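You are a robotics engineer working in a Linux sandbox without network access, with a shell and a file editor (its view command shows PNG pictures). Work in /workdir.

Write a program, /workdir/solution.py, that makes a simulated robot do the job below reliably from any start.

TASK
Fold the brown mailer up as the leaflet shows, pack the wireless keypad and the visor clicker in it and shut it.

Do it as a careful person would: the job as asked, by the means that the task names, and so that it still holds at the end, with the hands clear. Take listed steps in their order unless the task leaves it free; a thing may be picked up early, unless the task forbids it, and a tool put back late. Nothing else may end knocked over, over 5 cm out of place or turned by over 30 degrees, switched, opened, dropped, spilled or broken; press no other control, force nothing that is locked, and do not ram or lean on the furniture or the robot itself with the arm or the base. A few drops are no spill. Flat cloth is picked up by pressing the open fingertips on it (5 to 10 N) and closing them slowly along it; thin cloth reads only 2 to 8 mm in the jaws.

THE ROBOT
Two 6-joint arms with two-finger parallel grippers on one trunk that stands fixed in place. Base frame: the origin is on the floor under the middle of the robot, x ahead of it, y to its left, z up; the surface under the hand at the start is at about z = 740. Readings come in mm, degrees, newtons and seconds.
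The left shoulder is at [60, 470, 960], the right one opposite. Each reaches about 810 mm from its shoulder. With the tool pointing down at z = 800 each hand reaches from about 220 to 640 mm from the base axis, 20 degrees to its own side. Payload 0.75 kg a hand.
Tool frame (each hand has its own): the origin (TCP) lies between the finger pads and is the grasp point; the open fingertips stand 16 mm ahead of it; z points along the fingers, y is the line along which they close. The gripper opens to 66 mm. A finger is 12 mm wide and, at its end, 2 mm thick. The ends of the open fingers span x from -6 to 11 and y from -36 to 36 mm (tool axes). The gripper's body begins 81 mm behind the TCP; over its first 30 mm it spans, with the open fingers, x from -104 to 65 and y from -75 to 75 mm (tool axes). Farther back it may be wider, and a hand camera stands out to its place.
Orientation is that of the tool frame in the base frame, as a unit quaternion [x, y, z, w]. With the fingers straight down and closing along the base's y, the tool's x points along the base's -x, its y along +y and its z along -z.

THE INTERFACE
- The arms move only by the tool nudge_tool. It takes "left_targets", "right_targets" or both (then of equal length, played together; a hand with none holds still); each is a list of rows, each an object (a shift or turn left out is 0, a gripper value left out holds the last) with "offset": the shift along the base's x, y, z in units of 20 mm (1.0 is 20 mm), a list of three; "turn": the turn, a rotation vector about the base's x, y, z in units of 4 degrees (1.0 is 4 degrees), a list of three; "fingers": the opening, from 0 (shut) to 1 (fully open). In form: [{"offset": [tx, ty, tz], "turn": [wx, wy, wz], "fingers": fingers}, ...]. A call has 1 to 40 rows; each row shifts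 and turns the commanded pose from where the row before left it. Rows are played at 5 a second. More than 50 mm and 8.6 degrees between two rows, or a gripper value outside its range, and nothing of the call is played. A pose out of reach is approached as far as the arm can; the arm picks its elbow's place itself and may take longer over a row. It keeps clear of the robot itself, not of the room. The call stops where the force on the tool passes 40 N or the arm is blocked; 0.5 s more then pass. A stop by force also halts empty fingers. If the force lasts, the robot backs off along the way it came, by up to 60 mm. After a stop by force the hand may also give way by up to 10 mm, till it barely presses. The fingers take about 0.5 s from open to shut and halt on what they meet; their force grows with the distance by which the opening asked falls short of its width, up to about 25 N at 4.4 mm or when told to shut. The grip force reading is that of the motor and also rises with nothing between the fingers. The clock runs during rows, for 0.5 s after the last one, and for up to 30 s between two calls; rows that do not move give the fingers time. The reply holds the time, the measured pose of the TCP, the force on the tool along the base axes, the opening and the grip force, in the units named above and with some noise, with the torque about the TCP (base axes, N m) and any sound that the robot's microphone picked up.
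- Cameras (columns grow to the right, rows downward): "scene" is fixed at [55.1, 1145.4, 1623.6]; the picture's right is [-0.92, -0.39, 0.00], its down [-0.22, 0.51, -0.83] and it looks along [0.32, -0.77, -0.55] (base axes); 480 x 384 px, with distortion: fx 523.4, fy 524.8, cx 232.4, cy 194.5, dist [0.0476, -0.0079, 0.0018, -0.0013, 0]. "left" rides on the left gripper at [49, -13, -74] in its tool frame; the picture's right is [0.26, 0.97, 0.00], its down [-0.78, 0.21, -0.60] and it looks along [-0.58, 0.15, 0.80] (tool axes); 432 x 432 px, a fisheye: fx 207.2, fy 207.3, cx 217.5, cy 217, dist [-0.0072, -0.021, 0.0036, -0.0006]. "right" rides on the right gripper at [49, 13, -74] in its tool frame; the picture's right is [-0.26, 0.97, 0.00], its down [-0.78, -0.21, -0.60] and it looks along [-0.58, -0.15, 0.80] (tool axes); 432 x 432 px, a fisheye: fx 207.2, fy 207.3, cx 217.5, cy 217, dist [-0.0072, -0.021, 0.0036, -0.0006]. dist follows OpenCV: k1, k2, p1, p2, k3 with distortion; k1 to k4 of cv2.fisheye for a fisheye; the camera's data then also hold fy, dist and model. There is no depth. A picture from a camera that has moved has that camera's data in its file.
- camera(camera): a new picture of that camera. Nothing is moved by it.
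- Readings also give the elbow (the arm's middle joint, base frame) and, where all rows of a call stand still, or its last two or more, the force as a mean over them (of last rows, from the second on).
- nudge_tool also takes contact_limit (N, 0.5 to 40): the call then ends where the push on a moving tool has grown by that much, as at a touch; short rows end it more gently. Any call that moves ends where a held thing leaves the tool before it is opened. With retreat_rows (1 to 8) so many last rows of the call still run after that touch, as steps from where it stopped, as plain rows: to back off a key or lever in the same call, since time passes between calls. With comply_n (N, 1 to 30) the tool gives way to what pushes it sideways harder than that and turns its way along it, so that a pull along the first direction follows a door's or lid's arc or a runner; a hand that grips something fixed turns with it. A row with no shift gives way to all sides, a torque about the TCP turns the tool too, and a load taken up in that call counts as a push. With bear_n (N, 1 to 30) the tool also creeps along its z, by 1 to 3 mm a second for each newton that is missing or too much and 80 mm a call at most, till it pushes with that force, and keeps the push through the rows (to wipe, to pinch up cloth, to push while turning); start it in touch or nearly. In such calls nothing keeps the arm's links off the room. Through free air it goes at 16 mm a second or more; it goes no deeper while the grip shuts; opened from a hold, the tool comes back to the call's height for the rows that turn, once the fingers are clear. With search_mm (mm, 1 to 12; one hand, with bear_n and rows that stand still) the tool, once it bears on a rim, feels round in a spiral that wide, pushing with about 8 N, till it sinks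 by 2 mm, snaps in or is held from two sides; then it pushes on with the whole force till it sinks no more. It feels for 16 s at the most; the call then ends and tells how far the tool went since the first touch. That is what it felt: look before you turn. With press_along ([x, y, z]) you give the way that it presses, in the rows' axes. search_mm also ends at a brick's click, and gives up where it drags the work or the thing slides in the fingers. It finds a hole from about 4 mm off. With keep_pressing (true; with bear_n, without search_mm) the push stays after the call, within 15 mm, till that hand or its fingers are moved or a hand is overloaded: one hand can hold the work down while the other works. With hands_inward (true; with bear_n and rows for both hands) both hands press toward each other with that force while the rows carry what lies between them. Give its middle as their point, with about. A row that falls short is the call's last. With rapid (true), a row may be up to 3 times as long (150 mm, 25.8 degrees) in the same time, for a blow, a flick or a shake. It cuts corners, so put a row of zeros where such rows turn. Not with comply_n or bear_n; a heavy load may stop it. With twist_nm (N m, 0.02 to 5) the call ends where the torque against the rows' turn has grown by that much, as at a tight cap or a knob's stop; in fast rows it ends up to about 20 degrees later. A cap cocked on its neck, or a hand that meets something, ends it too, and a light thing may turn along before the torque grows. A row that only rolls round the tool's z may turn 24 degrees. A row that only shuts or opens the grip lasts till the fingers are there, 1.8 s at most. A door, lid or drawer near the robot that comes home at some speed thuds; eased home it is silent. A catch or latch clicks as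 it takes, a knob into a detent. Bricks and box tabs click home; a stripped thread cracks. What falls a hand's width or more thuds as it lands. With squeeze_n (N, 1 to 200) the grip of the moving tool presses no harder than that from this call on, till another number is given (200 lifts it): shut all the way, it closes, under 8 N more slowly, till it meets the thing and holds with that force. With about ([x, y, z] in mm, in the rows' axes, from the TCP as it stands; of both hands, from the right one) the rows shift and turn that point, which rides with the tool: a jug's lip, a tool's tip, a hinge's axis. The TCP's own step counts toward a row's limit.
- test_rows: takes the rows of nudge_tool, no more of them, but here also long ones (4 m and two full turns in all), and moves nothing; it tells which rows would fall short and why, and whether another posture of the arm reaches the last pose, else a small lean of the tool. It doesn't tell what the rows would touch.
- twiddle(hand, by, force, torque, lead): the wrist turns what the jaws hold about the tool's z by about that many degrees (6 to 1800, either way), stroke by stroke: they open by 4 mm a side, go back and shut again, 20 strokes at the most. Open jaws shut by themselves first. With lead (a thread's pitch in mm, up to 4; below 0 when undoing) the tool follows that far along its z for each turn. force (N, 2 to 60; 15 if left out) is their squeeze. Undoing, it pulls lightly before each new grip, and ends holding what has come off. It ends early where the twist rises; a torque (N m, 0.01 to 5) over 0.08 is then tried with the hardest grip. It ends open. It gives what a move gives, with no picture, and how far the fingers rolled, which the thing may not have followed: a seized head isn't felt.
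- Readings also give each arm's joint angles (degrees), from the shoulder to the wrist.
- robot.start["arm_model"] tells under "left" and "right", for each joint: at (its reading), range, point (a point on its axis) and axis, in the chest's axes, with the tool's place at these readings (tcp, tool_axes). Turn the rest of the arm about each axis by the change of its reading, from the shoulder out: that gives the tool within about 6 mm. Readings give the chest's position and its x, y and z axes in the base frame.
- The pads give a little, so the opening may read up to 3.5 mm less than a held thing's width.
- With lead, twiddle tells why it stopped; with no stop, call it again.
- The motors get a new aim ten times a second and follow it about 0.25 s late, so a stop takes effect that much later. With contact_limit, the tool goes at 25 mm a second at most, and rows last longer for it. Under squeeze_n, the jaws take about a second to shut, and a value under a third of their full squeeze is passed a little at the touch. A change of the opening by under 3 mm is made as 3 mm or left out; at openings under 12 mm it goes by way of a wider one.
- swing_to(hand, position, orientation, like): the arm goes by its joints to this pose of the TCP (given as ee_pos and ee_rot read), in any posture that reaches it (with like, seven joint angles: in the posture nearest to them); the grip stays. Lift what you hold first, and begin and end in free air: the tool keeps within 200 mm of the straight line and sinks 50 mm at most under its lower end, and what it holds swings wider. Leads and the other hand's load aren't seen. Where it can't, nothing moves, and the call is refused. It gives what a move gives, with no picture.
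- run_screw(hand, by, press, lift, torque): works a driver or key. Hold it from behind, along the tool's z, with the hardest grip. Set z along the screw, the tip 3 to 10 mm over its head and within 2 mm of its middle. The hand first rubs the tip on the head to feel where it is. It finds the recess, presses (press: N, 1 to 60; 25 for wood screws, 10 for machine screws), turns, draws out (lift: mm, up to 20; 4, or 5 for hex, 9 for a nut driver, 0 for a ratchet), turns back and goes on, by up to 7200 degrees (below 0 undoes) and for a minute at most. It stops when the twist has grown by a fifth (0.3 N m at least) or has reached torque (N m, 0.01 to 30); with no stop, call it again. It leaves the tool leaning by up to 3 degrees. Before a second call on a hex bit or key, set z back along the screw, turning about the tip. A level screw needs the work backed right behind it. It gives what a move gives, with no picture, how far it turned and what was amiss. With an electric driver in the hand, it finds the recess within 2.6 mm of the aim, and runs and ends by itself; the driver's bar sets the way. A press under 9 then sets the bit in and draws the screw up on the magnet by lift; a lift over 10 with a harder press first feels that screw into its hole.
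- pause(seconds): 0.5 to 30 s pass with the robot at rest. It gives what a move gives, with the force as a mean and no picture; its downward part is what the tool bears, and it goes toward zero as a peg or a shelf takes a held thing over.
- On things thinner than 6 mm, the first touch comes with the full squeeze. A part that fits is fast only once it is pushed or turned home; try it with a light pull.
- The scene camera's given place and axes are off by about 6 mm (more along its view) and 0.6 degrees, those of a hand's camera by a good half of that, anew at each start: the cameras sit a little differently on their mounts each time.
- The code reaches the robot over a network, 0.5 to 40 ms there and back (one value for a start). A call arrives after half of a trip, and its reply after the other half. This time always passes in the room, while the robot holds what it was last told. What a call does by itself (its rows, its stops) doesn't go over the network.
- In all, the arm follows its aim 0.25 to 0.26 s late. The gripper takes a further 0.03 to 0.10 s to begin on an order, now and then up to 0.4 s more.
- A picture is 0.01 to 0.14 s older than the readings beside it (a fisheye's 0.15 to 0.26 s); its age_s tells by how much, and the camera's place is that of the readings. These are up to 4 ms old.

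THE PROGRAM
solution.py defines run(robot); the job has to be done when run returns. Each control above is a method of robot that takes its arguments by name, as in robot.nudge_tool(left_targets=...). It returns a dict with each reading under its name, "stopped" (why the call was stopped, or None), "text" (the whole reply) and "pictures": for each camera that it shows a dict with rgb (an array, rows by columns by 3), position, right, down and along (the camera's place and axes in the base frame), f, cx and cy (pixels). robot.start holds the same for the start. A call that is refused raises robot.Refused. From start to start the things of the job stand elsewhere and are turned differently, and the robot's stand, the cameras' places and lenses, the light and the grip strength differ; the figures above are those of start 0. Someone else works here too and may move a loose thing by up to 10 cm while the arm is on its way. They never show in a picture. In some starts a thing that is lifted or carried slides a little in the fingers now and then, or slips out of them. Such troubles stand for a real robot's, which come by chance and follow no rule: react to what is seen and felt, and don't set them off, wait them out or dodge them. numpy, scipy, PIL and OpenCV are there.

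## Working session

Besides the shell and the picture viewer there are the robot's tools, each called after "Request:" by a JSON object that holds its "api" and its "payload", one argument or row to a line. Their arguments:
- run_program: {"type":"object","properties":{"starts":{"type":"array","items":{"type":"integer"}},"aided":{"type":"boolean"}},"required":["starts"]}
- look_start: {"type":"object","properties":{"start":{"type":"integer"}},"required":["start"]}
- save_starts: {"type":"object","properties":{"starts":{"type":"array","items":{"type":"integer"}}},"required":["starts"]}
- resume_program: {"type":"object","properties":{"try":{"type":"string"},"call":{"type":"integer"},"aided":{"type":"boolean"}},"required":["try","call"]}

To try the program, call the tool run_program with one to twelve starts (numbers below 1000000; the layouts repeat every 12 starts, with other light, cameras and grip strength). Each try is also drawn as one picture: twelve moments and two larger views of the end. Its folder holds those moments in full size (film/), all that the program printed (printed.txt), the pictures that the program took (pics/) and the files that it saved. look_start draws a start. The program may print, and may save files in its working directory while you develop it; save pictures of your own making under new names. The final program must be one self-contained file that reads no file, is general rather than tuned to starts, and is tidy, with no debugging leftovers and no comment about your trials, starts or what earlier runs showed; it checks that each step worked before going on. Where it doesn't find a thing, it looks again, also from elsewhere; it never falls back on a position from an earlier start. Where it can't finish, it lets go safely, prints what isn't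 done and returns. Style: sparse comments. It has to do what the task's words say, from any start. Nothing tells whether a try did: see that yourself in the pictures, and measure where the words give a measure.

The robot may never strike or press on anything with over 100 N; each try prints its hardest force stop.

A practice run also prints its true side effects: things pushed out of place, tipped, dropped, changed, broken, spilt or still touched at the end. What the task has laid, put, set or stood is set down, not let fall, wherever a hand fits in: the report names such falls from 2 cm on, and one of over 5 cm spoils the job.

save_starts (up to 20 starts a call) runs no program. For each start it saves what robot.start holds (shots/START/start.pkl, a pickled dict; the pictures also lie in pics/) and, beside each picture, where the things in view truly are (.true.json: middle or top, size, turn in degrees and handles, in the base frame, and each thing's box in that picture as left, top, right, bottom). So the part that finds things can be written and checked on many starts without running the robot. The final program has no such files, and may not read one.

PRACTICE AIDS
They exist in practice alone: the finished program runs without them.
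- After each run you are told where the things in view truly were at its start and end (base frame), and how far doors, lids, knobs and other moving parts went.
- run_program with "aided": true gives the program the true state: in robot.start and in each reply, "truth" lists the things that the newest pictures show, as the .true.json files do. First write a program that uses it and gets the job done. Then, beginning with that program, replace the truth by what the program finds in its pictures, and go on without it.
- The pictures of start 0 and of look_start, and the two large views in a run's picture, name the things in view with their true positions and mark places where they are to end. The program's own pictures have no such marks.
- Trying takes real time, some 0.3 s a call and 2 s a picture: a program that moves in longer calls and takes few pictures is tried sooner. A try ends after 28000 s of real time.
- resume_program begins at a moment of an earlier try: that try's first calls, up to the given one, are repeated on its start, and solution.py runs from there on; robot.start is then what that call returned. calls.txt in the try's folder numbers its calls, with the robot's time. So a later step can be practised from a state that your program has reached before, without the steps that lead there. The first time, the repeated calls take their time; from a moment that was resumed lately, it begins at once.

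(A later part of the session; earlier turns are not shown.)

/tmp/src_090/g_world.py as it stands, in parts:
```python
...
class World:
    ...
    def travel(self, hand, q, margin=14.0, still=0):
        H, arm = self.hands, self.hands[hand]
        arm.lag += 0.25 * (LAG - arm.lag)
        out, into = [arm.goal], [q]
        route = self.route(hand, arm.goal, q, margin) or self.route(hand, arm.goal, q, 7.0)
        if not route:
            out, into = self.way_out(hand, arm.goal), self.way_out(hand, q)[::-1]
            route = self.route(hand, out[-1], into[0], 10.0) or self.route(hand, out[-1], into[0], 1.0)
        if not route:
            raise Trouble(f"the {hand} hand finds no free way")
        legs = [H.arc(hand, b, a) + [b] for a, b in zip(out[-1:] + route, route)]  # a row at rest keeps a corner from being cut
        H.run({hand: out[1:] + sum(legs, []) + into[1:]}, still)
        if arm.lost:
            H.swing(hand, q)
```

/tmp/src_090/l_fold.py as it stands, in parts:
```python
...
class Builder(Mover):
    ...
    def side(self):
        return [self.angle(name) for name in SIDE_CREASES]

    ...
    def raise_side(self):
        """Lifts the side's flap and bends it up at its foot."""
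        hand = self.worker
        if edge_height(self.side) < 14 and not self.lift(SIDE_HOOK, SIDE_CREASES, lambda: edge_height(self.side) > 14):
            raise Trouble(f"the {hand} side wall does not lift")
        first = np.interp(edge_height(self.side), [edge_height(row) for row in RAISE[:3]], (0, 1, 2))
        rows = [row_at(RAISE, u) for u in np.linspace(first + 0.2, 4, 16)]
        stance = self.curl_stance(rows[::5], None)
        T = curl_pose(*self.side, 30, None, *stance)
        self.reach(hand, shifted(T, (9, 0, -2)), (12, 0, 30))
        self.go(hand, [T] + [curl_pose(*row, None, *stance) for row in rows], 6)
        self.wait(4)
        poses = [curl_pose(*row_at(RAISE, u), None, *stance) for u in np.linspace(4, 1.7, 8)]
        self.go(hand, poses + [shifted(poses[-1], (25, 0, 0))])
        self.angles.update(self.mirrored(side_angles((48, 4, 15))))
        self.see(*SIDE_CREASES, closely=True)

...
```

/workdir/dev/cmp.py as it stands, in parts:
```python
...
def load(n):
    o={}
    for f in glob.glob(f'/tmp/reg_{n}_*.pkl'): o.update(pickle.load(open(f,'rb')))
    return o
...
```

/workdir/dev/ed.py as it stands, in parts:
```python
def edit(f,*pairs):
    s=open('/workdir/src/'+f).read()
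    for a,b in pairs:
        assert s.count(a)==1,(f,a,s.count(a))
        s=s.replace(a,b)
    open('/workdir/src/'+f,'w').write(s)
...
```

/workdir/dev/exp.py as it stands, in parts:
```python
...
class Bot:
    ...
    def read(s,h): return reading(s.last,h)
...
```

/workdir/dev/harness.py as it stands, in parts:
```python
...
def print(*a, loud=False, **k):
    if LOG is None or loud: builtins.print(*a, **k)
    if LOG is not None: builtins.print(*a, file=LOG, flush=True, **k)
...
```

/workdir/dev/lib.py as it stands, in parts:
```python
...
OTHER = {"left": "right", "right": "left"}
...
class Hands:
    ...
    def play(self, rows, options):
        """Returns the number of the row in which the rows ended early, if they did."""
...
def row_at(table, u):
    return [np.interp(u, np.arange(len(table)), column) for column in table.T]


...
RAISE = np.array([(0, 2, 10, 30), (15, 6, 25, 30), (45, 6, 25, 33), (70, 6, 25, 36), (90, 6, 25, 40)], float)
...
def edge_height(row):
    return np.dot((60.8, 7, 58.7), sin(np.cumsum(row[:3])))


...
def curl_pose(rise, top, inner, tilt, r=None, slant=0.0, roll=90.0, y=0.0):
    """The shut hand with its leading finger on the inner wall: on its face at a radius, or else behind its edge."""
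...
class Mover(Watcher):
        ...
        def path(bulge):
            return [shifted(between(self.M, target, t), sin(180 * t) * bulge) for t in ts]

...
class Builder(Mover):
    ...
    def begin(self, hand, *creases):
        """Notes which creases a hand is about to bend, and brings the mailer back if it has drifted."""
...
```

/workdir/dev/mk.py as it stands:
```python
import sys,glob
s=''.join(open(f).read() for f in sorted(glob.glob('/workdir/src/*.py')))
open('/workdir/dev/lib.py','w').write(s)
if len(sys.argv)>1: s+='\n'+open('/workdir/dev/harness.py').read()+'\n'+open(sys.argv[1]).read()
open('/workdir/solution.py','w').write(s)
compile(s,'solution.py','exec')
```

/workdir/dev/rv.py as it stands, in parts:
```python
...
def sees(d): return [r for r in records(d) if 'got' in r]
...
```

```bash
cd /workdir; grep -h "raise_side:" runs/0{79,80,82,88,89,90}_*/log.txt | sed 's/.*saw //' | awk '{print $1}' | sed 's/.outer=//' | sort -n | uniq -c | tr '\n' ';'; echo; for d in runs/0{79,80,82,88,89,90}_*; do n=$(grep -c "raise_side:" $d/log.txt); [ $n -gt 2 ] && echo $d $n; done; awk '$1>=604 && $1<=622' runs/090_start119/forces.txt | cut -d'|' -f1,2 | sed 's/| \[.*w [0-9.]* / /' | cut -c1-170
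```

```text
      1 8;      1 9;      4 10;      3 13;      4 14;      1 15;      1 16;      1 17;      2 18;      2 19;      1 20;      1 37;      1 41;      1 43;      1 44;      3 45;      9 46;     31 47;     47 48;     34 49;      6 50;      1 51;      1 57;
runs/089_start298 7
runs/090_start119 17
605 1083 nudge l [340.3 191.3 962.1] F [ 4.9 -2.3  0.2] 5 w 0.0  raise_side>reach>grip>send>play
606 1086 nudge l [381.1 190.9 784.4] F [ 1.7 -0.8  2.4] 3 w 0.0  reach>travel>run>send>play
607 1087 nudge l [379.1 179.8 754.2] F [-8.3  8.1 10.5] 16 w 0.0  move>follow>run>send>play
608 1088 nudge l [379.4 179.4 754.2] F [-1.4  1.6 -0.7] 2 w 0.0  raise_side>reach>settle>send>play
609 1096 nudge l [376.4  32.7 851.2] F [-4.4  5.6  2.1] 7 w 0.0  raise_side>go>run>send>play
610 1097 nudge l [376.4  31.7 851.5] F [-2.1  3.5  2.4] 5 w 0.0  raise_side>go>run>send>play
611 1102 pause  [376.9  31.2 851.7] F [-1.4  2.4  1.9] 3 w 0.0  attempt>side_wall>raise_side>wait>wait
612 1106 nudge l [379.7 150.  830.9] F [ 5.4 -4.9 -4. ] 8 w 0.0  raise_side>go>run>send>play
613 1109 nudge l [340.1 190.9 960.5] F [-0.5 -1.8 -3.9] 4 w 0.0  look_from>travel>run>send>play
614 1111 nudge l [340.2 190.7 960.7] F [-0.6  0.2 -0.4] 1 w 66.0  park>look_from>grip>send>play
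615 1114 nudge l [294.7  42.3 981. ] F [-2.7  8.9 -3.5] 10 w 66.0  look_from>travel>run>send>play
617 1117 nudge l [341.5 189.5 961.4] F [ 7.  -4.8  0.6] 9 w 66.0  look_from>travel>run>send>play
621 1120 nudge l [341.1 190.5 961.5] F [ 6.3 -4.3  0.6] 8 w 0.0  raise_side>reach>grip>send>play
622 1122 nudge l [380.3 184.4 805.7] F [-4.3  1.6  2.8] 5 w 0.0  reach>travel>run>send>play
```

```bash
cd /workdir; cat > dev/t53.py <<'E'
import sys,glob,pickle
sys.path.insert(0,'/workdir/dev')
exec(open('/workdir/dev/lib.py').read())
out=[]
for d in sorted(sum([glob.glob(f'/workdir/runs/{r}_*') for r in sys.argv[1:]],[])):
    recs=[]
    try:
        with open(d+'/sees.pkl','rb') as f:
            while True: recs.append(pickle.load(f))
    except (EOFError,FileNotFoundError): pass
    seen=set()
    for a,b in zip(recs,recs[1:]):
        if b['tag']=='raise_side' and 'got' in a:
            h=b['worker'];n=[h+' '+k for k in('outer','top','inner')]
            if h in seen: continue
            seen.add(h)
            s=[round(a['got'][1].get(k,0)) for k in n];t=[round(a['stale'].get(k,0)) for k in n];r=[round(b['stale'].get(k,0)) for k in n]
            out.append((t[1],d[-12:],h[0],s,t,r))
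for o in sorted(out)[::-1][:24]: print(*o[1:])
print(len(out));print(sorted(o[3][1]+o[3][2] for o in out))
E
timeout 500 python3 dev/t53.py 079 080 082 088 089 090; grep -n "raise_side\|Trying" runs/089_start298/log.txt | cut -c1-200
```

```text
090_start119 l [2, 5, 4] [0, 12, 0] [6, 29, 1]
088_start285 l [5, 5, 3] [2, 12, 2] [43, 19, 5]
082_start140 l [6, 5, 2] [3, 12, 2] [47, 15, 4]
082_start133 r [8, 4, 2] [4, 12, 3] [48, 14, 5]
080_start122 r [6, 8, 3] [3, 12, 4] [47, 14, 6]
080_start120 l [8, 3, 1] [4, 12, 1] [49, 14, 3]
079_start109 r [7, 5, 1] [3, 12, 3] [47, 14, 4]
090_start270 r [7, 5, 2] [4, 11, 2] [49, 13, 3]
090_start202 r [8, 4, 2] [4, 11, 2] [48, 13, 3]
089_start252 r [3, 5, 8] [3, 11, 2] [48, 14, 4]
089_start247 l [3, 6, 7] [2, 11, 5] [46, 14, 6]
089_start143 l [7, 5, 2] [4, 11, 4] [49, 13, 5]
088_start225 l [4, 4, 7] [2, 11, 4] [45, 17, 6]
088_start132 l [7, 5, 4] [4, 11, 3] [48, 13, 5]
080_start129 l [5, 5, 1] [2, 11, 2] [46, 17, 4]
080_start126 r [7, 5, 0] [4, 11, 2] [48, 13, 4]
080_start123 r [4, 7, 5] [3, 11, 3] [48, 13, 4]
080_start120 r [2, 5, 3] [0, 11, 2] [47, 14, 5]
090_start213 l [5, 5, 2] [2, 10, 4] [45, 16, 6]
090_start119 r [3, 8, 5] [4, 10, 4] [48, 13, 5]
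089_start220 r [7, 6, 3] [3, 10, 4] [48, 12, 6]
089_start143 r [6, 4, 4] [4, 10, 1] [49, 12, 2]
088_start233 r [2, 5, 4] [0, 10, 3] [47, 14, 6]
088_start233 l [6, 5, 2] [3, 10, 4] [48, 13, 6]
136
[-4, -3, -3, -2, -2, 0, 0, 1, 2, 2, 2, 2, 2, 2, 2, 3, 3, 3, 3, 3, 4, 4, 4, 4, 4, 4, 4, 4, 5, 5, 5, 5, 5, 5, 5, 5, 5, 5, 5, 6, 6, 6, 6, 6, 6, 6, 6, 6, 6, 6, 6, 6, 6, 6, 6, 6, 7, 7, 7, 7, 7, 7, 7, 7, 7, 7, 7, 7, 8, 8, 8, 8, 8, 8, 8, 8, 8, 8, 8, 8, 8, 8, 9, 9, 9, 9, 9, 9, 9, 9, 9, 9, 9, 9, 9, 9, 9, 9, 9, 10, 10, 10, 10, 10, 10, 10, 10, 10, 11, 11, 11, 11, 11, 11, 11, 11, 11, 12, 12, 12, 12, 12, 12, 12, 12, 13, 13, 13, 13, 13, 13, 13, 13, 14, 14, 18]
69:[616] raise_side: Rinner=6 Router=48 Rtop=11 | saw Router=48 Rtop=2 Rinner=18 0.74  
82:Trying to roll the right side wall in: the right side wall does not lock
96:Trying to roll the right side wall in: the right side wall does not lock
107:Trying to roll the right side wall in: the right side wall does not lock
121:Trying to roll the right side wall in: the right side wall does not lock
128:[990] raise_side: Rbe=82 | saw Router=14 Rtop=40 Rinner=51 0.72  
129:[1005] raise_side: box=411,31,-93 Ltop=0 | saw Router=13 Rtop=43 Rinner=48 0.71  
130:[1021] raise_side: Lbe=67 Rinner=63 Router=17 | saw Router=13 Rtop=43 Rinner=48 0.71  
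131:Trying to roll the right side wall in: the right side wall does not stay up
138:[1069] raise_side: box=412,31,-93 Router=18 | saw Router=14 Rtop=50 Rinner=42 0.72  
139:[1088] raise_side: Linner=0 | saw Router=14 Rtop=49 Rinner=44 0.71  
140:[1106] raise_side: box=412,30,-93 | saw Router=13 Rtop=49 Rinner=43 0.72  
141:Trying to roll the right side wall in: the right side wall does not stay up
```

```bash
cd /workdir; f(){ awk -v a=$2 -v b=$3 '$1>=a && $1<=b' runs/090_start$1/forces.txt | cut -c1-210; }; echo 134; f 134 222 233; grep -B8 -m1 "Trying to raise the back" runs/090_start134/log.txt | cut -c1-200; echo 212; f 212 260 269;  grep -B8 -m1 "Trying to raise the back" runs/090_start212/log.txt | cut -c1-200; echo 276; f 276 208 215; grep -B8 -m1 "Trying to raise the back" runs/090_start276/log.txt | cut -c1-200
```

```text
134
222 409 nudge r [350.4 -91.4 761.4] F [-0.5 -3.5 22.8] 23 w 0.0 | [ 488.9 -180.4  820. ] F [-6.8 -1.6  3.1] 8 w 66.0 reach>travel>run>send>play
223 411 nudge r [350.4 -91.4 761.4] F [-0.6 -2.8 21.7] 22 w 0.0 | [ 489.8 -180.7  781.1] F [-6.2 -1.5  3.5] 7 w 66.0 move>follow>run>send>play
224 412 nudge r [350.4 -91.4 761.4] F [-1.1 -2.2 21.7] 22 w 0.0 | [ 490.7 -180.4  781.3] F [ 0.9 -0.1 -0.8] 1 w 66.0 back_wall>reach>settle>send>play
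225 412 nudge r [350.4 -91.4 761.4] F [ 0.1 -1.8 21.7] 22 w 0.0 | [ 490.2 -180.5  778.7] F [-6.  -1.4  3.4] 7 w 66.0 touch>follow>run>send>play
226 413 nudge r [350.4 -91.4 761.4] F [-0.3 -2.2 23.1] 23 w 0.0 | [ 489.7 -180.3  776.2] F [-5.6 -2.1  4.2] 7 w 66.0 touch>follow>run>send>play
227 414 nudge r [350.5 -91.4 761.4] F [-0.4 -2.5 22.3] 22 w 0.0 | [ 489.9 -180.4  774.4] F [-6.8 -1.6  4.2] 8 w 66.0 touch>follow>run>send>play
228 414 nudge r [350.5 -91.3 761.3] F [-0.7 -3.8 21.4] 22 w 0.0 | [ 490.3 -180.3  774.2] F [-6.8 -2.4  4. ] 8 w 65.6 touch>follow>run>send>play
229 415 nudge r [350.5 -91.3 761.3] F [-0.1 -2.7 21.6] 22 w 0.0 | [ 490.9 -180.3  774.1] F [-9.2 -5.8  8.8] 14 w 65.6 touch>follow>run>send>play
230 420 nudge r [350.4 -91.2 761.3] F [-0.6 -2.7 23. ] 23 w 0.0 | [ 495.1 -108.6  774.6] F [-5.9 -6.3  4.1] 10 w 66.0 back_wall>go>run>send>play
231 423 nudge r [350.3 -91.2 761.6] F [-1.5 -1.9 22.5] 23 w 0.0 | [ 433.9 -121.8  794.2] F [-2.4 -3.1  1.1] 4 w 66.0 back_wall>go>run>send>play
232 426 nudge r [350.  -91.1 761.4] F [-2.1 -1.7 23.9] 24 w 0.0 | [ 427.4 -118.5  789.5] F [14.6  5.5 -3.8] 16 w 10.0 back_wall>go>run>send>play
233 428 nudge r [351.5 -89.4 763.5] F [-1.   6.   1.5] 6 w 0.0 | [ 408.5 -118.4  786.3] F [-2.8 -1.7  1.4] 4 w 30.2 back_wall>go>run>send>play
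item clicker [701.8 197.1 -61.3] 0.77
item keypad [ 339.2 -309.7   59.8] 0.94
[189] make_room: box=401,-30,-93 Ltop=1 Rtop=1 | saw  0.73  
MARK 1 call 189 t 364 cpu 48
[202] back_wall: box=401,-31,-93 | saw  0.69  
  hook z 0.1 in -0.0 up 0.8 6.3
[221] lift: back=8 lid=-2 Rwing=-1 | saw back=7 Rbe=-2 0.61  
  [233] ODD stopped in row 8 (left hand): the force on the tool passed its limit at 40 N (the readings are from after the stop); the commanded pose is now the measured one
Trying to raise the back wall: a hand is blocked
212
260 456 nudge r [331.9 -72.9 759.1] F [-0.3 -1.3 22.2] 22 w 0.0 | [ 490.4 -165.7  792.5] F [-3.5 -1.   3.1] 5 w 65.5 touch>follow>run>send>play
261 457 nudge r [331.9 -72.9 759.1] F [-0.7 -2.8 22.7] 23 w 0.0 | [ 489.9 -166.   789.3] F [-4.7 -0.8  3.7] 6 w 65.5 touch>follow>run>send>play
262 458 nudge r [331.9 -72.8 759.1] F [ 0.  -1.3 22.9] 23 w 0.0 | [ 489.1 -166.2  786.3] F [-6.5 -1.6  3.3] 7 w 65.5 touch>follow>run>send>play
263 459 nudge r [331.9 -72.8 759.1] F [-0.9 -2.2 21.9] 22 w 0.0 | [ 489.8 -166.1  785.2] F [-6.6 -2.3  5.3] 9 w 65.5 touch>follow>run>send>play
264 460 nudge r [332.  -72.8 759.1] F [-0.5 -3.3 20.8] 21 w 0.0 | [ 490.1 -166.2  785.1] F [-9.5 -4.3  9.3] 14 w 65.2 touch>follow>run>send>play
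265 460 nudge r [332.  -72.8 759. ] F [-1.4 -2.6 22. ] 22 w 0.0 | [ 490.6 -166.   785. ] F [-11.4  -7.5  12.1] 18 w 64.8 touch>follow>run>send>play
266 465 nudge r [331.9 -72.7 759.1] F [-1.2 -1.1 23.3] 23 w 0.0 | [496.7 -94.1 785.7] F [-7.1 -5.4  3.9] 10 w 65.9 back_wall>go>run>send>play
267 468 nudge r [331.7 -72.6 759.2] F [-0.2 -2.4 21.4] 22 w 0.0 | [ 440.9 -105.8  807.3] F [-2.5 -4.9  1.5] 6 w 65.9 back_wall>go>run>send>play
268 472 nudge r [331.6 -72.6 759.1] F [-1.1 -0.8 23.4] 23 w 0.0 | [ 433.5 -103.3  802.2] F [13.5  4.2 -4.2] 15 w 9.4 back_wall>go>run>send>play
269 474 nudge r [332.6 -70.5 759.7] F [-1.1  2.3  9.6] 10 w 0.0 | [ 411.9 -101.5  797.6] F [-2.1  0.5  2. ] 3 w 29.9 back_wall>go>run>send>play
[200] make_room: box=388,-7,-93 Rtop=1 | saw  0.64  
MARK 1 call 200 t 371 cpu 44
[214] back_wall: box=388,-8,-93 | saw  0.55  
  hook z -0.3 in -0.4 up -14.6 6.3
[234] lift: box=388,-10,-94 back=4 lid=-2 | saw back=4 Rbe=-1 0.54  
  hook z -0.1 in -1.0 up -3.3 6.3
[252] lift: box=388,-9,-95 back=8 front=1 Rbe=4 Rwing=-1 Rtop=0 | saw back=8 Rbe=3 0.56  
  [269] ODD stopped in row 9 (left hand): the force on the tool passed its limit at 40 N (the readings are from after the stop); the commanded pose is now the measured one
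Trying to raise the back wall: a hand is blocked
276
208 377 nudge r [347.  -72.1 756.9] F [-0.6 -1.3 23.7] 24 w 0.0 | [ 465.9 -124.8  762.9] F [-1.3 -0.5 -1.3] 2 w 65.9 hook>reach>settle>send>play
209 378 nudge r [347.  -72.1 756.9] F [-0.6 -0.4 23.8] 24 w 0.0 | [ 467.5 -123.5  762.1] F [-0.7 -0.9  2.4] 3 w 65.9 touch>follow>run>send>play
210 379 nudge r [347.  -72.1 756.9] F [ 0.  -0.2 23.5] 24 w 0.0 | [ 466.8 -124.2  758.7] F [-5.  -5.3  2.4] 8 w 65.9 touch>follow>run>send>play
211 379 nudge r [347.  -72.1 756.9] F [-0.2 -1.  22.1] 22 w 0.0 | [ 467.6 -123.6  757.6] F [-8.1 -8.   5.8] 13 w 65.9 touch>follow>run>send>play
212 380 nudge r [347.1 -72.1 756.9] F [-0.7 -0.9 24. ] 24 w 0.0 | [ 467.7 -123.5  757.6] F [-7.8 -7.1  5.9] 12 w 65.5 touch>follow>run>send>play
213 381 nudge r [347.1 -72.1 756.9] F [ 0.5 -1.4 22.7] 23 w 0.0 | [ 467.8 -123.5  757.6] F [-8.  -7.1  8.2] 13 w 65.5 touch>follow>run>send>play
214 383 nudge lr [346.9 -72.3 757. ] F [-8.2  8.6 25.2] 28 w 0.0 | [ 462.  -122.4  757.5] F [25.2  6.3 -1.7] 26 w 65.9 hook>go>run>send>play
215 386 nudge lr [347.1 -72.1 758.9] F [-0.8  3.   1.7] 4 w 0.0 | [ 458.  -126.6  791.7] F [-5.9 -4.3  0.7] 7 w 65.9 hook>go>run>send>play
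  slid [array([-5.2, -0.4, -0.2]), array([ 0.1, -1.5, -0.4])]
blank [382.4 -22.5] -92.0 scene 294 0.96
item clicker [ 428.1  339.  -137.1] 0.98
item keypad [ 543.  -347.5   -0.7] 0.91
[185] make_room: box=381,-23,-92 Ltop=1 Rtop=1 | saw  0.78  
MARK 1 call 185 t 350 cpu 48
[202] back_wall: box=381,-24,-92 | saw  0.72  
  [215] ODD stopped in row 12 (left hand): the force on the tool passed its limit at 40 N (the readings are from after the stop); the commanded pose is now the measured one
Trying to raise the back wall: a hand is blocked
```

```bash
cd /workdir; cat > /tmp/e.py <<'E'
exec(open('dev/ed.py').read())
edit('g_world.py',("""        route = self.route(hand, arm.goal, q, margin) or self.route(hand, arm.goal, q, 7.0)
""","""        margins = (margin, 7.0) if H[OTHER[hand]].holding else (26.0, margin, 7.0)  # a holding hand is not kept waiting
        route = next(filter(None, (self.route(hand, arm.goal, q, least) for least in margins)), None)
"""))
edit('l_fold.py',("""        first = np.interp(edge_height(self.side), [edge_height(row) for row in RAISE[:3]], (0, 1, 2))
        rows = [row_at(RAISE, u) for u in np.linspace(first + 0.2, 4, 16)]
""","""        table = RAISE + (0, np.clip(sum(self.side[1:]) - 10, 0, 35), 0, 0)  # a flap that has curled does not reach as far
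        first = np.interp(edge_height(self.side), [edge_height(row) for row in table[:3]], (0, 1, 2))
        rows = [row_at(table, u) for u in np.linspace(first + 0.2, 4, 16)]
"""),("""curl_pose(*row_at(RAISE, u), None, *stance) for u in np.linspace(4, 1.7, 8)]""","""curl_pose(*row_at(table, u), None, *stance) for u in np.linspace(4, 1.7, 8)]"""))
E
python3 /tmp/e.py; grep -n "\.travel(" src/*.py; python3 dev/mk.py; timeout 560 python3 dev/dry.py 90 243,119,213 2>&1 | grep -v "hook z\|packed\|grips at"
```

```text
src/h_touch.py:80:        self.travel(hand, H.joint_path(hand, [self.placed(shifted(T, back))])[0])
src/h_touch.py:144:            self.travel(hand, q, still=1)
src/j_look.py:77:                    self.travel(h, q, 22)
src/j_look.py:80:                self.travel(h, PARK, 22)
src/k_move.py:177:            self.travel(hand, H[hand].solve(shifted(place @ grip_pose(name, *shape), 65 * UP)))
src/k_move.py:207:        self.travel(hand, H.joint_path(hand, [T])[0])
src/m_pack.py:66:                self.travel(hand, H.joint_path(hand, [self.M @ shifted(nudge_pose(PACKING[name][0], 0, 95), aside)])[0])
===== 243
spot [374.   8.] -91.0
slide [-70. -10.   3.] [112.  85.   3.] (0, 0)
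  slid [array([-0.,  0., -0.]), array([-0., -0., -0.])]
-- 1 bring the mailer within reach ok=True t=41 calls=24 pics=14 cpu=1.6
-- 2 raise the back wall ok=True t=110 calls=50 pics=20 cpu=1.2
   NEAR {'back_wall>go': 8}
-- 3 raise the front wall ok=True t=203 calls=81 pics=28 cpu=2.2
-- 4 turn the left ears in ok=True t=269 calls=106 pics=34 cpu=1.1
-- 5 turn the right ears in ok=True t=345 calls=135 pics=40 cpu=1.3
-- 6 roll the right side wall in ok=True t=522 calls=208 pics=60 cpu=4.1
  choose left (8, 0, 20) 1.9
-- 7 roll the left side wall in ok=True t=750 calls=302 pics=76 cpu=7.0
-- 8 bring the box near ok=True t=783 calls=317 pics=78 cpu=0.6
draw clicker [-70.7  70.7   0. ] (30, 0, 0)
-- 9 pack the clicker ok=True t=848 calls=354 pics=88 cpu=1.9
-- 10 pack the keypad ok=True t=913 calls=384 pics=97 cpu=1.1
-- 11 fold the left wing ok=True t=968 calls=402 pics=102 cpu=4.9
  choose left ((6, -3), 25, 14, 193) 5.5
  tuck grip 0.0
-- 12 fold the tuck ok=True t=1030 calls=426 pics=106 cpu=6.5
-- 13 fold the right wing ok=True t=1065 calls=438 pics=109 cpu=0.7
-- 14 shut the lid ok=True t=1166 calls=494 pics=116 cpu=12.8
===== 119
spot [378. -34.] -89.0
aside keypad (554, -236, 0) (0, 0, 0)
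slide [-112.   85.    3.] [112.  85.   3.] (0, 0)
  slid [array([-0.,  0., -0.]), array([-0., -0., -0.])]
-- 1 bring the mailer within reach ok=True t=69 calls=42 pics=21 cpu=8.5
  choose left ((0, 0), 43, 79, 38) 12.4
-- 2 raise the back wall ok=True t=136 calls=68 pics=27 cpu=1.1
-- 3 raise the front wall ok=True t=232 calls=100 pics=35 cpu=6.1
  choose left (-24, -10, -45) -2.5
-- 4 turn the left ears in ok=True t=300 calls=125 pics=41 cpu=8.7
   NEAR {'ears>ear>reach>travel': 9}
-- 5 turn the right ears in ok=True t=376 calls=154 pics=47 cpu=1.2
-- 6 roll the right side wall in ok=True t=554 calls=227 pics=67 cpu=3.6
  choose left (8, 0, 20) 1.0
-- 7 roll the left side wall in ok=True t=785 calls=322 pics=83 cpu=8.2
-- 8 bring the box near ok=True t=816 calls=335 pics=85 cpu=0.6
-- 9 pack the clicker ok=True t=875 calls=364 pics=94 cpu=0.9
-- 10 pack the keypad ok=True t=939 calls=395 pics=103 cpu=2.9
  choose right ((0, 0), -1, 90, 180) 5.8
  choose left (-20, 0, 0) 5.9
-- 11 fold the left wing ok=True t=1001 calls=414 pics=108 cpu=6.7
  choose left ((6, -3), 25, 14, 193) 5.5
  tuck grip 0.0
-- 12 fold the tuck ok=True t=1062 calls=438 pics=112 cpu=9.5
-- 13 fold the right wing ok=True t=1098 calls=450 pics=115 cpu=0.6
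  choose left (-35, 63, -24, -45) 3.3
-- 14 shut the lid ok=True t=1201 calls=506 pics=122 cpu=20.7
   NEAR {'shut>back_up>reach>travel': -3, 'reach>move>move>follow': -1, 'shut>go': -1, 'shut>park>look_from>travel': 9}
===== 213
spot [386. -22.] -91.0
aside keypad (494, -344, 90) (0, 0, 0)
slide [-70. -10.   3.] [125.   0.   3.] (0, 0)
  slid [array([-0.,  0., -0.]), array([-0., -0., -0.])]
-- 1 bring the mailer within reach ok=True t=70 calls=42 pics=21 cpu=10.0
-- 2 raise the back wall ok=True t=138 calls=68 pics=27 cpu=1.1
-- 3 raise the front wall ok=True t=230 calls=99 pics=35 cpu=2.1
-- 4 turn the left ears in ok=True t=296 calls=124 pics=41 cpu=1.1
-- 5 turn the right ears in ok=True t=372 calls=153 pics=47 cpu=1.2
-- 6 roll the right side wall in ok=True t=549 calls=226 pics=67 cpu=3.6
  choose left (8, 0, 20) 1.9
-- 7 roll the left side wall in ok=True t=773 calls=321 pics=83 cpu=7.8
-- 8 bring the box near ok=True t=805 calls=334 pics=85 cpu=0.6
-- 9 pack the clicker ok=True t=855 calls=362 pics=94 cpu=0.6
-- 10 pack the keypad ok=True t=921 calls=393 pics=103 cpu=2.1
-- 11 fold the left wing ok=True t=979 calls=413 pics=108 cpu=2.5
  choose left ((6, -3), 25, 14, 193) 5.5
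  tuck grip 0.0
-- 12 fold the tuck ok=True t=1041 calls=437 pics=112 cpu=8.1
-- 13 fold the right wing ok=True t=1076 calls=449 pics=115 cpu=0.7
-- 14 shut the lid ok=True t=1176 calls=505 pics=122 cpu=11.7
```

```bash
cd /workdir; cat src/m_shut.py; sed -n '/MARK 13/,$p' runs/090_start119/log.txt | cut -c1-200
```

```text
# ------------------------------------------- the wings, the tuck and the lid

def twist_pose(lid, tuck, slant, r=27.0, depth=25.0):
    """The right hand, coming from the side, with the tuck between its fingers."""
    F = unfold(np.eye(4), {"back": 90, "lid": lid, "tuck": tuck})["tuck"]
    return F @ tip_at(np.array([72 - depth, 227 + r, CARD / 2]), aim((-cos(slant), -sin(slant), 0), (0, 0, -1)))


# The lid's and the tuck's angle, the tool's slant to the front and to the side, and the gap from its rear finger to the lid.
CLOSE = np.array([(0, 65, 0, 34, 30), (8, 85, 0, 32, 16), (20, 100, 2, 28, 10), (38, 113, 9, 23, 6), (58, 116, 21, 18, 3),
                  (71, 108, 29, 16, 0)], float)
SHUT_X = -20.0


def tip_corner(R):
    return np.array([8.0 if R[2, 0] < 0 else -3.0, 0, 16])


def corner_pose(lid, tuck, slant, pitch, gap, more=0.0, roll=0.0, r=31.0):
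    """The pose and opening astride the tuck's crease, with one fingertip on the tuck and the other toward the lid."""
    F, across = unfold(np.eye(4), {"back": 90, "lid": lid, "tuck": tuck}), rot(0, slant)[:, 1]
    tip, face, R = at(F["tuck"], (SHUT_X, 227 + r, 0)), F["lid"][:3, 2], rot(0, slant) @ lean(pitch + more, 180, roll)
    opening = min((F["lid"][:3, 3] - tip) @ face / (across @ face) + gap, 66)
    return tip_at(tip + across * opening / 2, R, tip_corner(R)), opening


def lid_pose(lid, slant, opening, r, more=0.0, roll=0.0):
    """The hand with its rear fingertip on the lid."""
    R = rot(0, slant) @ lean(CLOSE[-1, 3] + more, 180, roll)
    tip = at(unfold(np.eye(4), {"back": 90, "lid": lid})["lid"], (SHUT_X, 117.5 + r, 0))
    return tip_at(tip - rot(0, slant)[:, 1] * opening / 2, R, tip_corner(R))


class Shutter(Packer):
    """Steps six and seven of the leaflet."""

    def hold_box(self, hand, *creases):
        """Frees a hand to work on the lid while the other holds the floor beside the items."""
        self.begin(hand, "lid", *creases)
        if not self.hands[self.holder].holding:
            self.park(*HANDS)
            place = {"right": (35, -19, 30, 14, 193), "left": (-32, -16, 4, 90, 180)}[hand]
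            shifts = [(SIDE[hand] * x, y) for x, y in ((0, 0), (6, -3), (-5, 6), (13, -8))]
            self.hold(*place, 16, shifts, [{"tuck": 116}] * ("tuck" in creases))
            self.see("lid", *creases)

    def tuck(self):
        H, hand, top = self.hands, "right", 116
        if self.angle("tuck") > 52:
            return
        self.hold_box(hand, "tuck")
        lid, first = self.angle("lid"), self.angle("tuck")
        slant, = self.choose(hand, stances((25, 18, 32, 10)), lambda s: [(twist_pose(0, a, s), {"tuck": a}) for a in (first, 60, top)],
                             3.0, ["tuck"])
        T = twist_pose(lid, first, slant)
        self.reach(hand, T @ pose((0, 0, -42)), (15, 0, 0), 40.0)
        self.go(hand, [T])
        print('  tuck grip', H.grip(hand, 0.0))  # DEV
        self.go(hand, [twist_pose(lid * (1 - t), first + t * (top - first), slant) for t in np.linspace(0.1, 1, 14)])
        self.snap('twisted')  # DEV
        self.wait(CREEP)
        self.go(hand, [twist_pose(0, a, slant) for a in np.linspace(top, 68, 7)])
        H.grip(hand, 30.0)
        self.go(hand, [twist_pose(0, 68, slant) @ pose((0, 0, -55))])
        self.angles.update(lid=0.0, tuck=64.0)
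        self.see("lid", "tuck")
        if self.angle("tuck") <= 52:
            raise Trouble("the tuck does not stay bent")

    def wing(self, hand):
        for _ in range(3):
            if hand + " wing" not in self.done:
                self.bend_wing(hand)
        if hand + " wing" not in self.done:
            raise Trouble(f"the {hand} wing does not stay bent")

    def bend_wing(self, hand):
        name, top = "right wing", 151
        self.hold_box(hand, name)
        self.strokes[hand + " wing"] += 1
        now, first = self.mirrored(self.angles), self.angle(name)

        def push(angle, *change):
            return wing_pose({**now, name: angle}, change)

        def face(angle):
            return unfold(np.eye(4), {**now, name: angle})[name][:3, 2]

        def plan(*change):
            return ([(shifted(push(first, *change), back - 9 * face(first)), {})]
                    + [(push(a, *change), {name: a}) for a in (first, 50, 100, top)])

        back = np.array([30, 0, 0]) - 3 * face(first)
        change = self.choose(hand, stances((0, -10, -20, 8), (0, -10, 10), (0, -30, 30)), plan, 0.0, [name])
        self.reach(hand, shifted(push(first, *change), -9 * face(first)), back)
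        angles = np.linspace(first, top, 20)
        self.go(hand, [push(a, *change) for a in angles], 8, [face(a) * min(a / 15, 4) for a in angles])
        self.snap('wing')  # DEV
        self.wait(CREEP)
        self.go(hand, [push(a, *change) for a in np.linspace(top, 62, 9)] + [shifted(push(62, *change), (30, 0, 0))])
        self.angles[self.named(name)] = 90.0
        self.see(name, "lid", closely=True, unsure=True)
        if self.stays(name, 84, 70):
            self.done.add(hand + " wing")

    def back_up(self):
        """Sets the holding hand's fingers behind the back wall, so that the box cannot slide away."""
        def plan(x, *stance):
            return [(behind({"back": 90}, "back", (x, HALF_Y + 42), lean(*stance)), {})]

        options = stances((-35, -45), (63, 55, 72), (-30, -24, -18), (-45, 45, 0))
        T = plan(*self.choose(self.holder, options, plan, 0.0, ["back"]))[0][0]
        self.reach(self.holder, shifted(T, (0, 7, 0)), (-15, 12, 12))
        self.go(self.holder, [shifted(T, (0, 1, 0))])

    def check_wings(self, lid, tuck):
        """A wing that lands on its wall stops the lid, and the box gives way instead; both are then bent anew."""
        M = self.M
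        self.angles.update(lid=lid, tuck=tuck)
        self.see("lid", "tuck", parked=False)
        if self.angle("lid") < 30 and self.astray(M, 10, 4):
            self.done -= {"left wing", "right wing"}
            raise Trouble("a wing catches on its wall")
        self.M = M

    def close(self):
        """Guides the tuck in behind the front wall with one finger, then presses the lid home with the other."""
        H, hand = self.hands, self.worker
        table = CLOSE.copy()
        table[0, 1] = self.angle("tuck")
        table[:, 0] = np.maximum(table[:, 0], self.angle("lid"))
        table[1:, 2:4] = [[np.interp(lid, CLOSE[:, 0], column) for column in CLOSE.T[2:4]] for lid in table[1:, 0]]
        rows = [row_at(table, u) for u in np.linspace(0, 5, 21)]

        def plan(*stance):
            return [(corner_pose(*row, *stance)[0], {"lid": row[0], "tuck": row[1]}) for row in rows[::4]]

        stance = self.choose(hand, stances((0, 7, -7), (0, 180)), plan, 44.0, ["lid", "tuck"], 0.0)
        poses, openings = zip(*[corner_pose(*row, *stance) for row in rows])
        self.reach(hand, shifted(poses[0], 8 * UP), 20 * UP, openings[0])
        self.trace(hand, poses[:15], openings[:15])
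        self.check_wings(*rows[14][:2])
        self.trace(hand, poses[15:], openings[15:])
        self.snap('shut')  # DEV
        lid, _, slant = rows[-1][:3]
        tip = at(poses[-1], tip_corner(poses[-1][:3, :3])) + rot(0, slant)[:, 1] * openings[-1] / 2
        r = norm(tip[1:] - (HALF_Y, WALL + CARD / 2))
        rows = np.linspace((lid, slant, openings[-1]), (lid + 5, 0, 66), 6)[1:]
        self.trace(hand, [lid_pose(*row, r, *stance) for row in rows], list(rows[:, 2]))
        self.snap('handed')  # DEV
        self.trace(hand, [lid_pose(a, 0, 66, r, *stance) for a in np.linspace(lid + 8, 94, 4)], most=12)
        self.snap('pressed')  # DEV
        if at(self.planned(H[hand].T), TIP)[2] > WALL + 8:
            raise Trouble("the lid does not go down")
        self.wait(12)
        self.go(hand, [shifted(self.planned(H[hand].target), 70 * UP)])
        self.angles.update(lid=90.0, tuck=90.0)

    def shut(self):
        for hand in HANDS if self.angle("lid") < 14 else ():
            self.wing(hand)
        self.park(*HANDS)
        self.begin("left" if self.spot[1, 3] > -35 else "right", "lid", "tuck")
        self.see("lid", "tuck")
        self.back_up()
        self.close()
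        self.go(self.holder, [shifted(self.planned(self.hands[self.holder].target), (-15, 20, 25))])
        self.park(*HANDS)
        self.wait(10)
        self.see("lid", "tuck", closely=True, unsure=True)
        if self.angle("lid") < 78:
            raise Trouble("the lid does not stay shut")
MARK 13 call 1396 t 2562 cpu 156
[1403] shut: tuck=65 | saw lid=1 tuck=62 0.80  
  choose left (-35, 63, -24, -45) 3.9
  [1430] ODD stopped in row 2 (right hand): the held thing left the tool; the commanded pose is now the measured one
[1434] check_wings: box=318,-39,-90 back=91 lid=42 tuck=119 | saw lid=46 tuck=112 0.68 OFF tuck=112/119 
[1442] shut: box=320,-41,-90 lid=70 tuck=115 | r tip [-24.6 -30.5  77.6] aim [-25.3 -31.3  78.8] F [ 0.6 -1.9  5.8] w 40.8
   trace 0 [-2.2 -1.   1.4] [ 1.4 -0.9  1.8]
[1451] handed: box=319,-41,-89 front=89 Lwing=89 lid=74 tuck=101 | r tip [-24.5 -46.3  82.9] aim [-25.3 -47.   83.1] F [ 7.4 -2.9  2.2] w 66.0
[1457] pressed: lid=91 tuck=88 | r tip [-26.  -48.7  62.4] aim [-25.3 -49.5  60.4] F [ 0.2  1.7 10.1] w 66.0
[1476] shut:  | saw lid=94 tuck=85 0.79  
MARK 14 call 1476 t 2693 cpu 169
done, t 2693 cpu 169 stops 4 retries 5
```

```bash
cd /workdir; grep -n "LEAFLET" src/*.py | head -20; grep -n "^LEAFLET" -B4 -A6 src/*.py; grep -h "leaflet" runs/090_start119/log.txt | head -3; awk '$1>=1403 && $1<=1410' runs/090_start119/forces.txt | cut -c1-200; ls runs/090_start119/film | tail -5
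```

```text
src/i_find.py:8:LEAFLET = Solid((0, -210, 210, -97, 97), (265, -210, 210, -3, 3), step=20.0)
src/i_find.py:9:ROUND_LEAFLET = Solid((0, -218, 218, -105, 105), (273, -218, 218, -9, 9), step=20.0)
src/i_find.py:98:        out = (np.abs(window @ rot(2, yaw))[..., :2] - LEAFLET.high[:2]).max(-1)
src/i_find.py:118:        view.evidence[(hidden > 0) & ((brown > 0) | (solid is not ROUND_LEAFLET))] = 0
src/j_look.py:59:        self.obstacles["leaflet"] = ROUND_LEAFLET, leaflet
src/j_look.py:82:                beside = (np.abs(at(inv(self.obstacles["leaflet"][1]), GRID)) > LEAFLET.high + 10).any(-1)
src/k_move.py:54:            card, arms, hand = [LEAFLET.gap(leaflet, at(M, P)) for P in (OUTLINE, elbowroom, ear)]
src/k_move.py:73:            gap = min(LEAFLET.gap(leaflet, at(M, OUTLINE)) for M in places)
src/m_pack.py:31:            short = 8 - self.on_top(at(M, corners)).min(), 20 - LEAFLET.gap(self.obstacles["leaflet"][1], at(M, hand))
src/i_find.py-4-
src/i_find.py-5-CELL = 4.0
src/i_find.py-6-GRID_X, GRID_Y = np.arange(40, 1100, CELL), np.arange(-720, 900, CELL)
src/i_find.py-7-GRID = np.stack(np.meshgrid(GRID_X, GRID_Y, [TABLE], indexing="ij"), -1)[:, :, 0]
src/i_find.py:8:LEAFLET = Solid((0, -210, 210, -97, 97), (265, -210, 210, -3, 3), step=20.0)
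src/i_find.py-9-ROUND_LEAFLET = Solid((0, -218, 218, -105, 105), (273, -218, 218, -9, 9), step=20.0)
src/i_find.py-10-
src/i_find.py-11-# Size, and the print on the top face as patches of (x, y, width, length, grey).
src/i_find.py-12-ITEMS = {"clicker": ((40, 72, 17), [(0, 0, 39, 71, 0.25), (0, 21.5, 27, 12.5, 0.9), (0, 5, 27, 12.5, 0.9), (0, -23, 27, 5, 0.63)]),
src/i_find.py-13-         "keypad": ((46, 114, 18), [(0, 0, 46, 114, 1.0), (0, 45.5, 30, 5, 0.75), (0, -39, 35, 12, 0.22), (0, -39, 22, 5.5, 0.7)]
src/i_find.py-14-                    + [(x, y, *key) for x in (-12.5, 0, 12.5) for y in (26.7, 11.7, -3.3, -18.3)
1404 2586 nudge l [278.7 195.8 961.5] F [1.6 0.5 0.3] 2 w 0.0 | [ 284.5 -276.2  962.2] F [ 2.6  0.6 -0.6] 3 w 66.0 back_up>reach>grip>send>play
1405 2595 nudge l [408.6  24.  798.5] F [-7.4  5.1  2.9] 9 w 0.0 | [ 284.5 -276.2  962.6] F [ 2.2  0.8 -0.5] 2 w 66.0 reach>travel>run>send>play
1406 2596 nudge l [396.9   9.3 786.3] F [-7.6  4.9  3.3] 10 w 0.0 | [ 284.3 -276.3  962.9] F [ 2.3  0.5 -0.7] 2 w 66.0 move>follow>run>send>play
1407 2597 nudge l [395.1   7.3 787.8] F [ 4.9 -2.8 -5.7] 8 w 0.0 | [ 284.3 -276.3  962.9] F [ 2.   1.2 -0.9] 2 w 66.0 back_up>reach>settle>send>play
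1408 2597 nudge l [395.7   6.8 788.5] F [ 0.9 -0.3 -0.7] 1 w 0.0 | [ 284.3 -276.3  962.9] F [ 2.3 -0.4 -0.3] 2 w 66.0 back_up>reach>settle>send>play
1409 2598 nudge l [391.    7.  789.3] F [ 9.6 -5.8 -5.1] 12 w 0.0 | [ 284.3 -276.3  963. ] F [ 2.   0.4 -0.8] 2 w 66.0 back_up>go>run>send>play
1410 2600 nudge r [390.9   7.  789.4] F [ 8.3 -5.6 -4.8] 11 w 0.0 | [ 284.2 -276.1  963. ] F [ 0.8 -0.4 -2.1] 2 w 58.0 close>reach>grip>send>play
07_2400s.png
08_2481s.png
09_2562s.png
10_2631s.png
11_2694s.png
```

```bash
cd /workdir; cat > dev/e19.py <<'E'
def run(robot):
    t = robot.start['time']
    if 1100 < t < 1130:
        R,H,W=begin(robot,'/workdir/runs/090_start119/m/620.pkl')
        return play(W,7,7)
    if 1430 < t < 1450:
        R,H,W=begin(robot,'/workdir/runs/090_start243/m/864.pkl')
        return play(W,9)
    R,H,W=begin(robot)
    play(W)
E
python3 dev/mk.py dev/e19.py; grep -E "^(620|864) " runs/090_start119/calls.txt runs/090_start243/calls.txt
```

```text
runs/090_start119/calls.txt:620 1117.5 s camera
runs/090_start119/calls.txt:864 1611.5 s camera
runs/090_start243/calls.txt:620 1047.0 s nudge_tool
runs/090_start243/calls.txt:864 1441.3 s camera
```

Request:
{"api": "resume_program", "payload": {
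  "try": "090_start119",
  "call": 620,
  "aided": true
}}

```text
start 119: the program ran to its end; ended at 1623 s after 270 calls; force stops 0; side effects: none; picture: runs/091_start119/film.png
truly, at the start (base frame, mm): brown mailer middle [240.0, 119.0, 741.0], turned -88.0 degrees; wireless keypad middle [450.0, -162.0, 749.0], turned 43.0 degrees; brown mailer inside top [244.0, 119.0, 743.0], turned -88.0 degrees; visor clicker middle [347.0, 335.0, 748.0], turned 41.0 degrees; mailer leaflet middle [554.0, 415.0, 873.0], turned -90.0 degrees; brown mailer right back ear middle [330.0, 13.0, 741.0], turned to 0.0 degrees (shut 90.0, open 0.0); brown mailer right inner wall middle [247.0, -67.0, 742.0], turned to 0.0 degrees (shut 90.0, open 0.0); brown mailer right lid wing middle [417.0, 27.0, 742.0], turned to 0.0 degrees (shut 90.0, open 0.0); brown mailer right wall top middle [246.0, -33.0, 742.0], turned to -0.0 degrees (shut 90.0, open 0.0); brown mailer left inner wall middle [233.0, 305.0, 742.0], turned to 0.0 degrees (shut 90.0, open 0.0); brown mailer left back ear middle [321.0, 232.0, 742.0], turned to 0.0 degrees (shut 90.0, open 0.0); brown mailer right outer wall middle [245.0, 0.0, 742.0], turned to 0.0 degrees (shut 90.0, open 0.0); brown mailer left lid wing middle [409.0, 225.0, 742.0], turned to 0.0 degrees (shut 90.0, open 0.0); brown mailer left wall top middle [234.0, 272.0, 742.0], turned to -0.0 degrees (shut 90.0, open 0.0); brown mailer left outer wall middle [235.0, 238.0, 742.0], turned to 0.0 degrees (shut 90.0, open 0.0); brown mailer back wall middle [327.0, 123.0, 741.0], turned to 0.0 degrees (shut 90.0, open 0.0)
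truly, at the end (base frame, mm): brown mailer middle [381.0, -46.0, 742.0], turned -90.0 degrees; wireless keypad middle [554.0, -237.0, 749.0], turned 0.0 degrees; brown mailer inside top [385.0, -46.0, 743.0], turned -90.0 degrees; visor clicker middle [347.0, 335.0, 748.0], turned 41.0 degrees; brown mailer left lid wing middle [437.0, 54.0, 858.0], turned to 2.8 degrees (shut 90.0, open 0.0); brown mailer right lid wing middle [438.0, -145.0, 858.0], turned to -0.6 degrees (shut 90.0, open 0.0); brown mailer left wall top middle [381.0, 39.0, 802.0], turned to 94.9 degrees (shut 90.0, open 0.0); brown mailer right wall top middle [381.0, -131.0, 802.0], turned to 93.6 degrees (shut 90.0, open 0.0); brown mailer left outer wall middle [381.0, 43.0, 772.0], turned to 89.6 degrees (shut 90.0, open 0.0); brown mailer right outer wall middle [381.0, -134.0, 772.0], turned to 89.6 degrees (shut 90.0, open 0.0); brown mailer left inner wall middle [381.0, 36.0, 772.0], turned to 85.4 degrees (shut 90.0, open 0.0); brown mailer right inner wall middle [381.0, -127.0, 772.0], turned to 85.7 degrees (shut 90.0, open 0.0); brown mailer tuck flap middle [438.0, -46.0, 939.0], turned to -0.0 degrees (shut 90.0, open 0.0); brown mailer lid middle [438.0, -46.0, 857.0], turned to 0.7 degrees (shut 90.0, open 0.0); brown mailer front wall middle [324.0, -46.0, 772.0], turned to 89.5 degrees (shut 90.0, open 0.0); brown mailer back wall middle [438.0, -46.0, 772.0], turned to 89.4 degrees (shut 90.0, open 0.0)
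truly, parts that move: brown mailer right back ear turns from 90 (shut) to 0 (open) degrees: 0 at the start, -0.2 to 146.1 on the way, 89.5 at the end; brown mailer right inner wall turns from 90 (shut) to 0 (open) degrees: 0 at the start, 0 to 99.7 on the way, 85.7 at the end; brown mailer right lid wing turns from 90 (shut) to 0 (open) degrees: 0 at the start, -1.4 to 0.3 on the way, -0.6 at the end; brown mailer right wall top turns from 90 (shut) to 0 (open) degrees: -0 at the start, -0 to 99.5 on the way, 93.6 at the end; brown mailer left inner wall turns from 90 (shut) to 0 (open) degrees: 0 at the start, -0.1 to 107.1 on the way, 85.4 at the end; brown mailer left back ear turns from 90 (shut) to 0 (open) degrees: 0 at the start, -0.1 to 147.7 on the way, 89.5 at the end; brown mailer right outer wall turns from 90 (shut) to 0 (open) degrees: 0 at the start, -0.1 to 90.4 on the way, 89.6 at the end; brown mailer left lid wing turns from 90 (shut) to 0 (open) degrees: 0 at the start, 0 to 2.8 on the way, 2.8 at the end
done, t 1623 cpu 26 stops 1 retries 1
```

```bash
cd /workdir; cat runs/091_start119/log.txt | cut -c1-200
```

```text
/workdir/runs/091_start119
[640] hold_middle: box=380,-42,-91 back=88 front=89 Lbe=71 Lfe=85 Linner=1 Lwing=2 Louter=6 Ltop=29 Rbe=90 Rfe=90 Rinner=90 Rwing=-1 Router=90 Rtop=89 | saw  0.63 OFF Lbe=87/71 Ltop=12/29 
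[656] raise_side: Lbe=72 Linner=2 | saw Louter=10 Ltop=11 Linner=15 0.64 OFF Lbe=86/72 Ltop=11/29 
[672] raise_side: box=380,-43,-91 Lbe=73 Ltop=30 | saw Louter=10 Ltop=11 Linner=15 0.67 OFF Ltop=11/30 
[689] raise_side: Lbe=74 | saw Louter=9 Ltop=13 Linner=15 0.67 OFF Ltop=13/30 
Trying to roll the left side wall in: the left side wall does not stay up
   ^ at 689 ['side_wall']
[692] failed:  | l tip [224.7 -42.8 213.1] aim [225.4 -42.6 212. ] F [-3.5  6.4  0.6] w 66.0
[698] recover:  | saw Louter=10 Ltop=10 Linner=17 back=88 0.67  
[707] recover:  | saw Louter=8 Ltop=14 Linner=16 back=88 0.74 OFF Linner=16/2 Ltop=14/30 
[720] hold_middle: box=380,-42,-91 | saw  0.65 OFF Ltop=14/30 
  choose left (-8, 0, 0) -5.3
[736] ear: Lbe=88 Lwing=3 lid=1 | saw Lbe=87 Lfe=85 back=88 0.66 OFF Ltop=13/30 
[752] raise_side: Louter=10 | saw Louter=14 Ltop=11 Linner=16 0.64 OFF Ltop=11/30 
[771] raise_side: Lfe=86 Linner=3 Louter=38 Ltop=35 | saw Louter=38 Ltop=20 Linner=20 0.68 OFF Ltop=20/35 
  choose left (10, 90) 15.6
[799] curl: box=380,-43,-91 Lbe=89 Lfe=89 Linner=6 Louter=86 Ltop=96 Rinner=86 Rtop=94 | l tip [82.9 -2.8 64.9] aim [83.5 -0.  63.1] F [-6.7  1.8  4.1] w 0.0
[814] curl_side: box=381,-42,-91 Lbe=88 Lfe=86 Linner=3 Louter=47 Ltop=56 Rtop=93 | saw Louter=47 Ltop=42 Linner=19 back=88 front=88 0.74 OFF Linner=19/3 Ltop=42/56 
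  [835] ODD stopped in row 32 (left hand): the held thing left the tool; the commanded pose is now the measured one
[841] u5: box=382,-43,-91 Lbe=90 Lfe=90 Linner=47 Louter=90 Ltop=99 Rtop=94 | l tip [71.3 -6.2 25. ] aim [72.2 -8.  25. ] F [ 6.4 -3.   4.3] w 36.9
[845] close: box=381,-45,-90 front=88 Linner=105 Ltop=75 Rtop=93 | l tip [82.7 -9.5 26.1] aim [85.5 -8.  26.2] F [-14.7   6.7  -0. ] w 8.8
  [847] ODD heard: click, click
[850] S10: box=380,-45,-90 front=89 Linner=99 Ltop=82 | l tip [ 82.9 -10.8  13.1] aim [82.7 -9.5 18.5] F [-2.1  2.2 11.7] w 9.4
[860] side_wall: box=381,-45,-90 back=89 Linner=98 Rtop=94 | saw Louter=91 Ltop=66 Linner=121 0.71 OFF Linner=121/98 Ltop=66/82 
[890] side_wall: box=381,-46,-90 front=90 Linner=85 Ltop=95 | saw  0.67  
MARK 7 call 890 t 1623 cpu 26
done, t 1623 cpu 26 stops 1 retries 1
```

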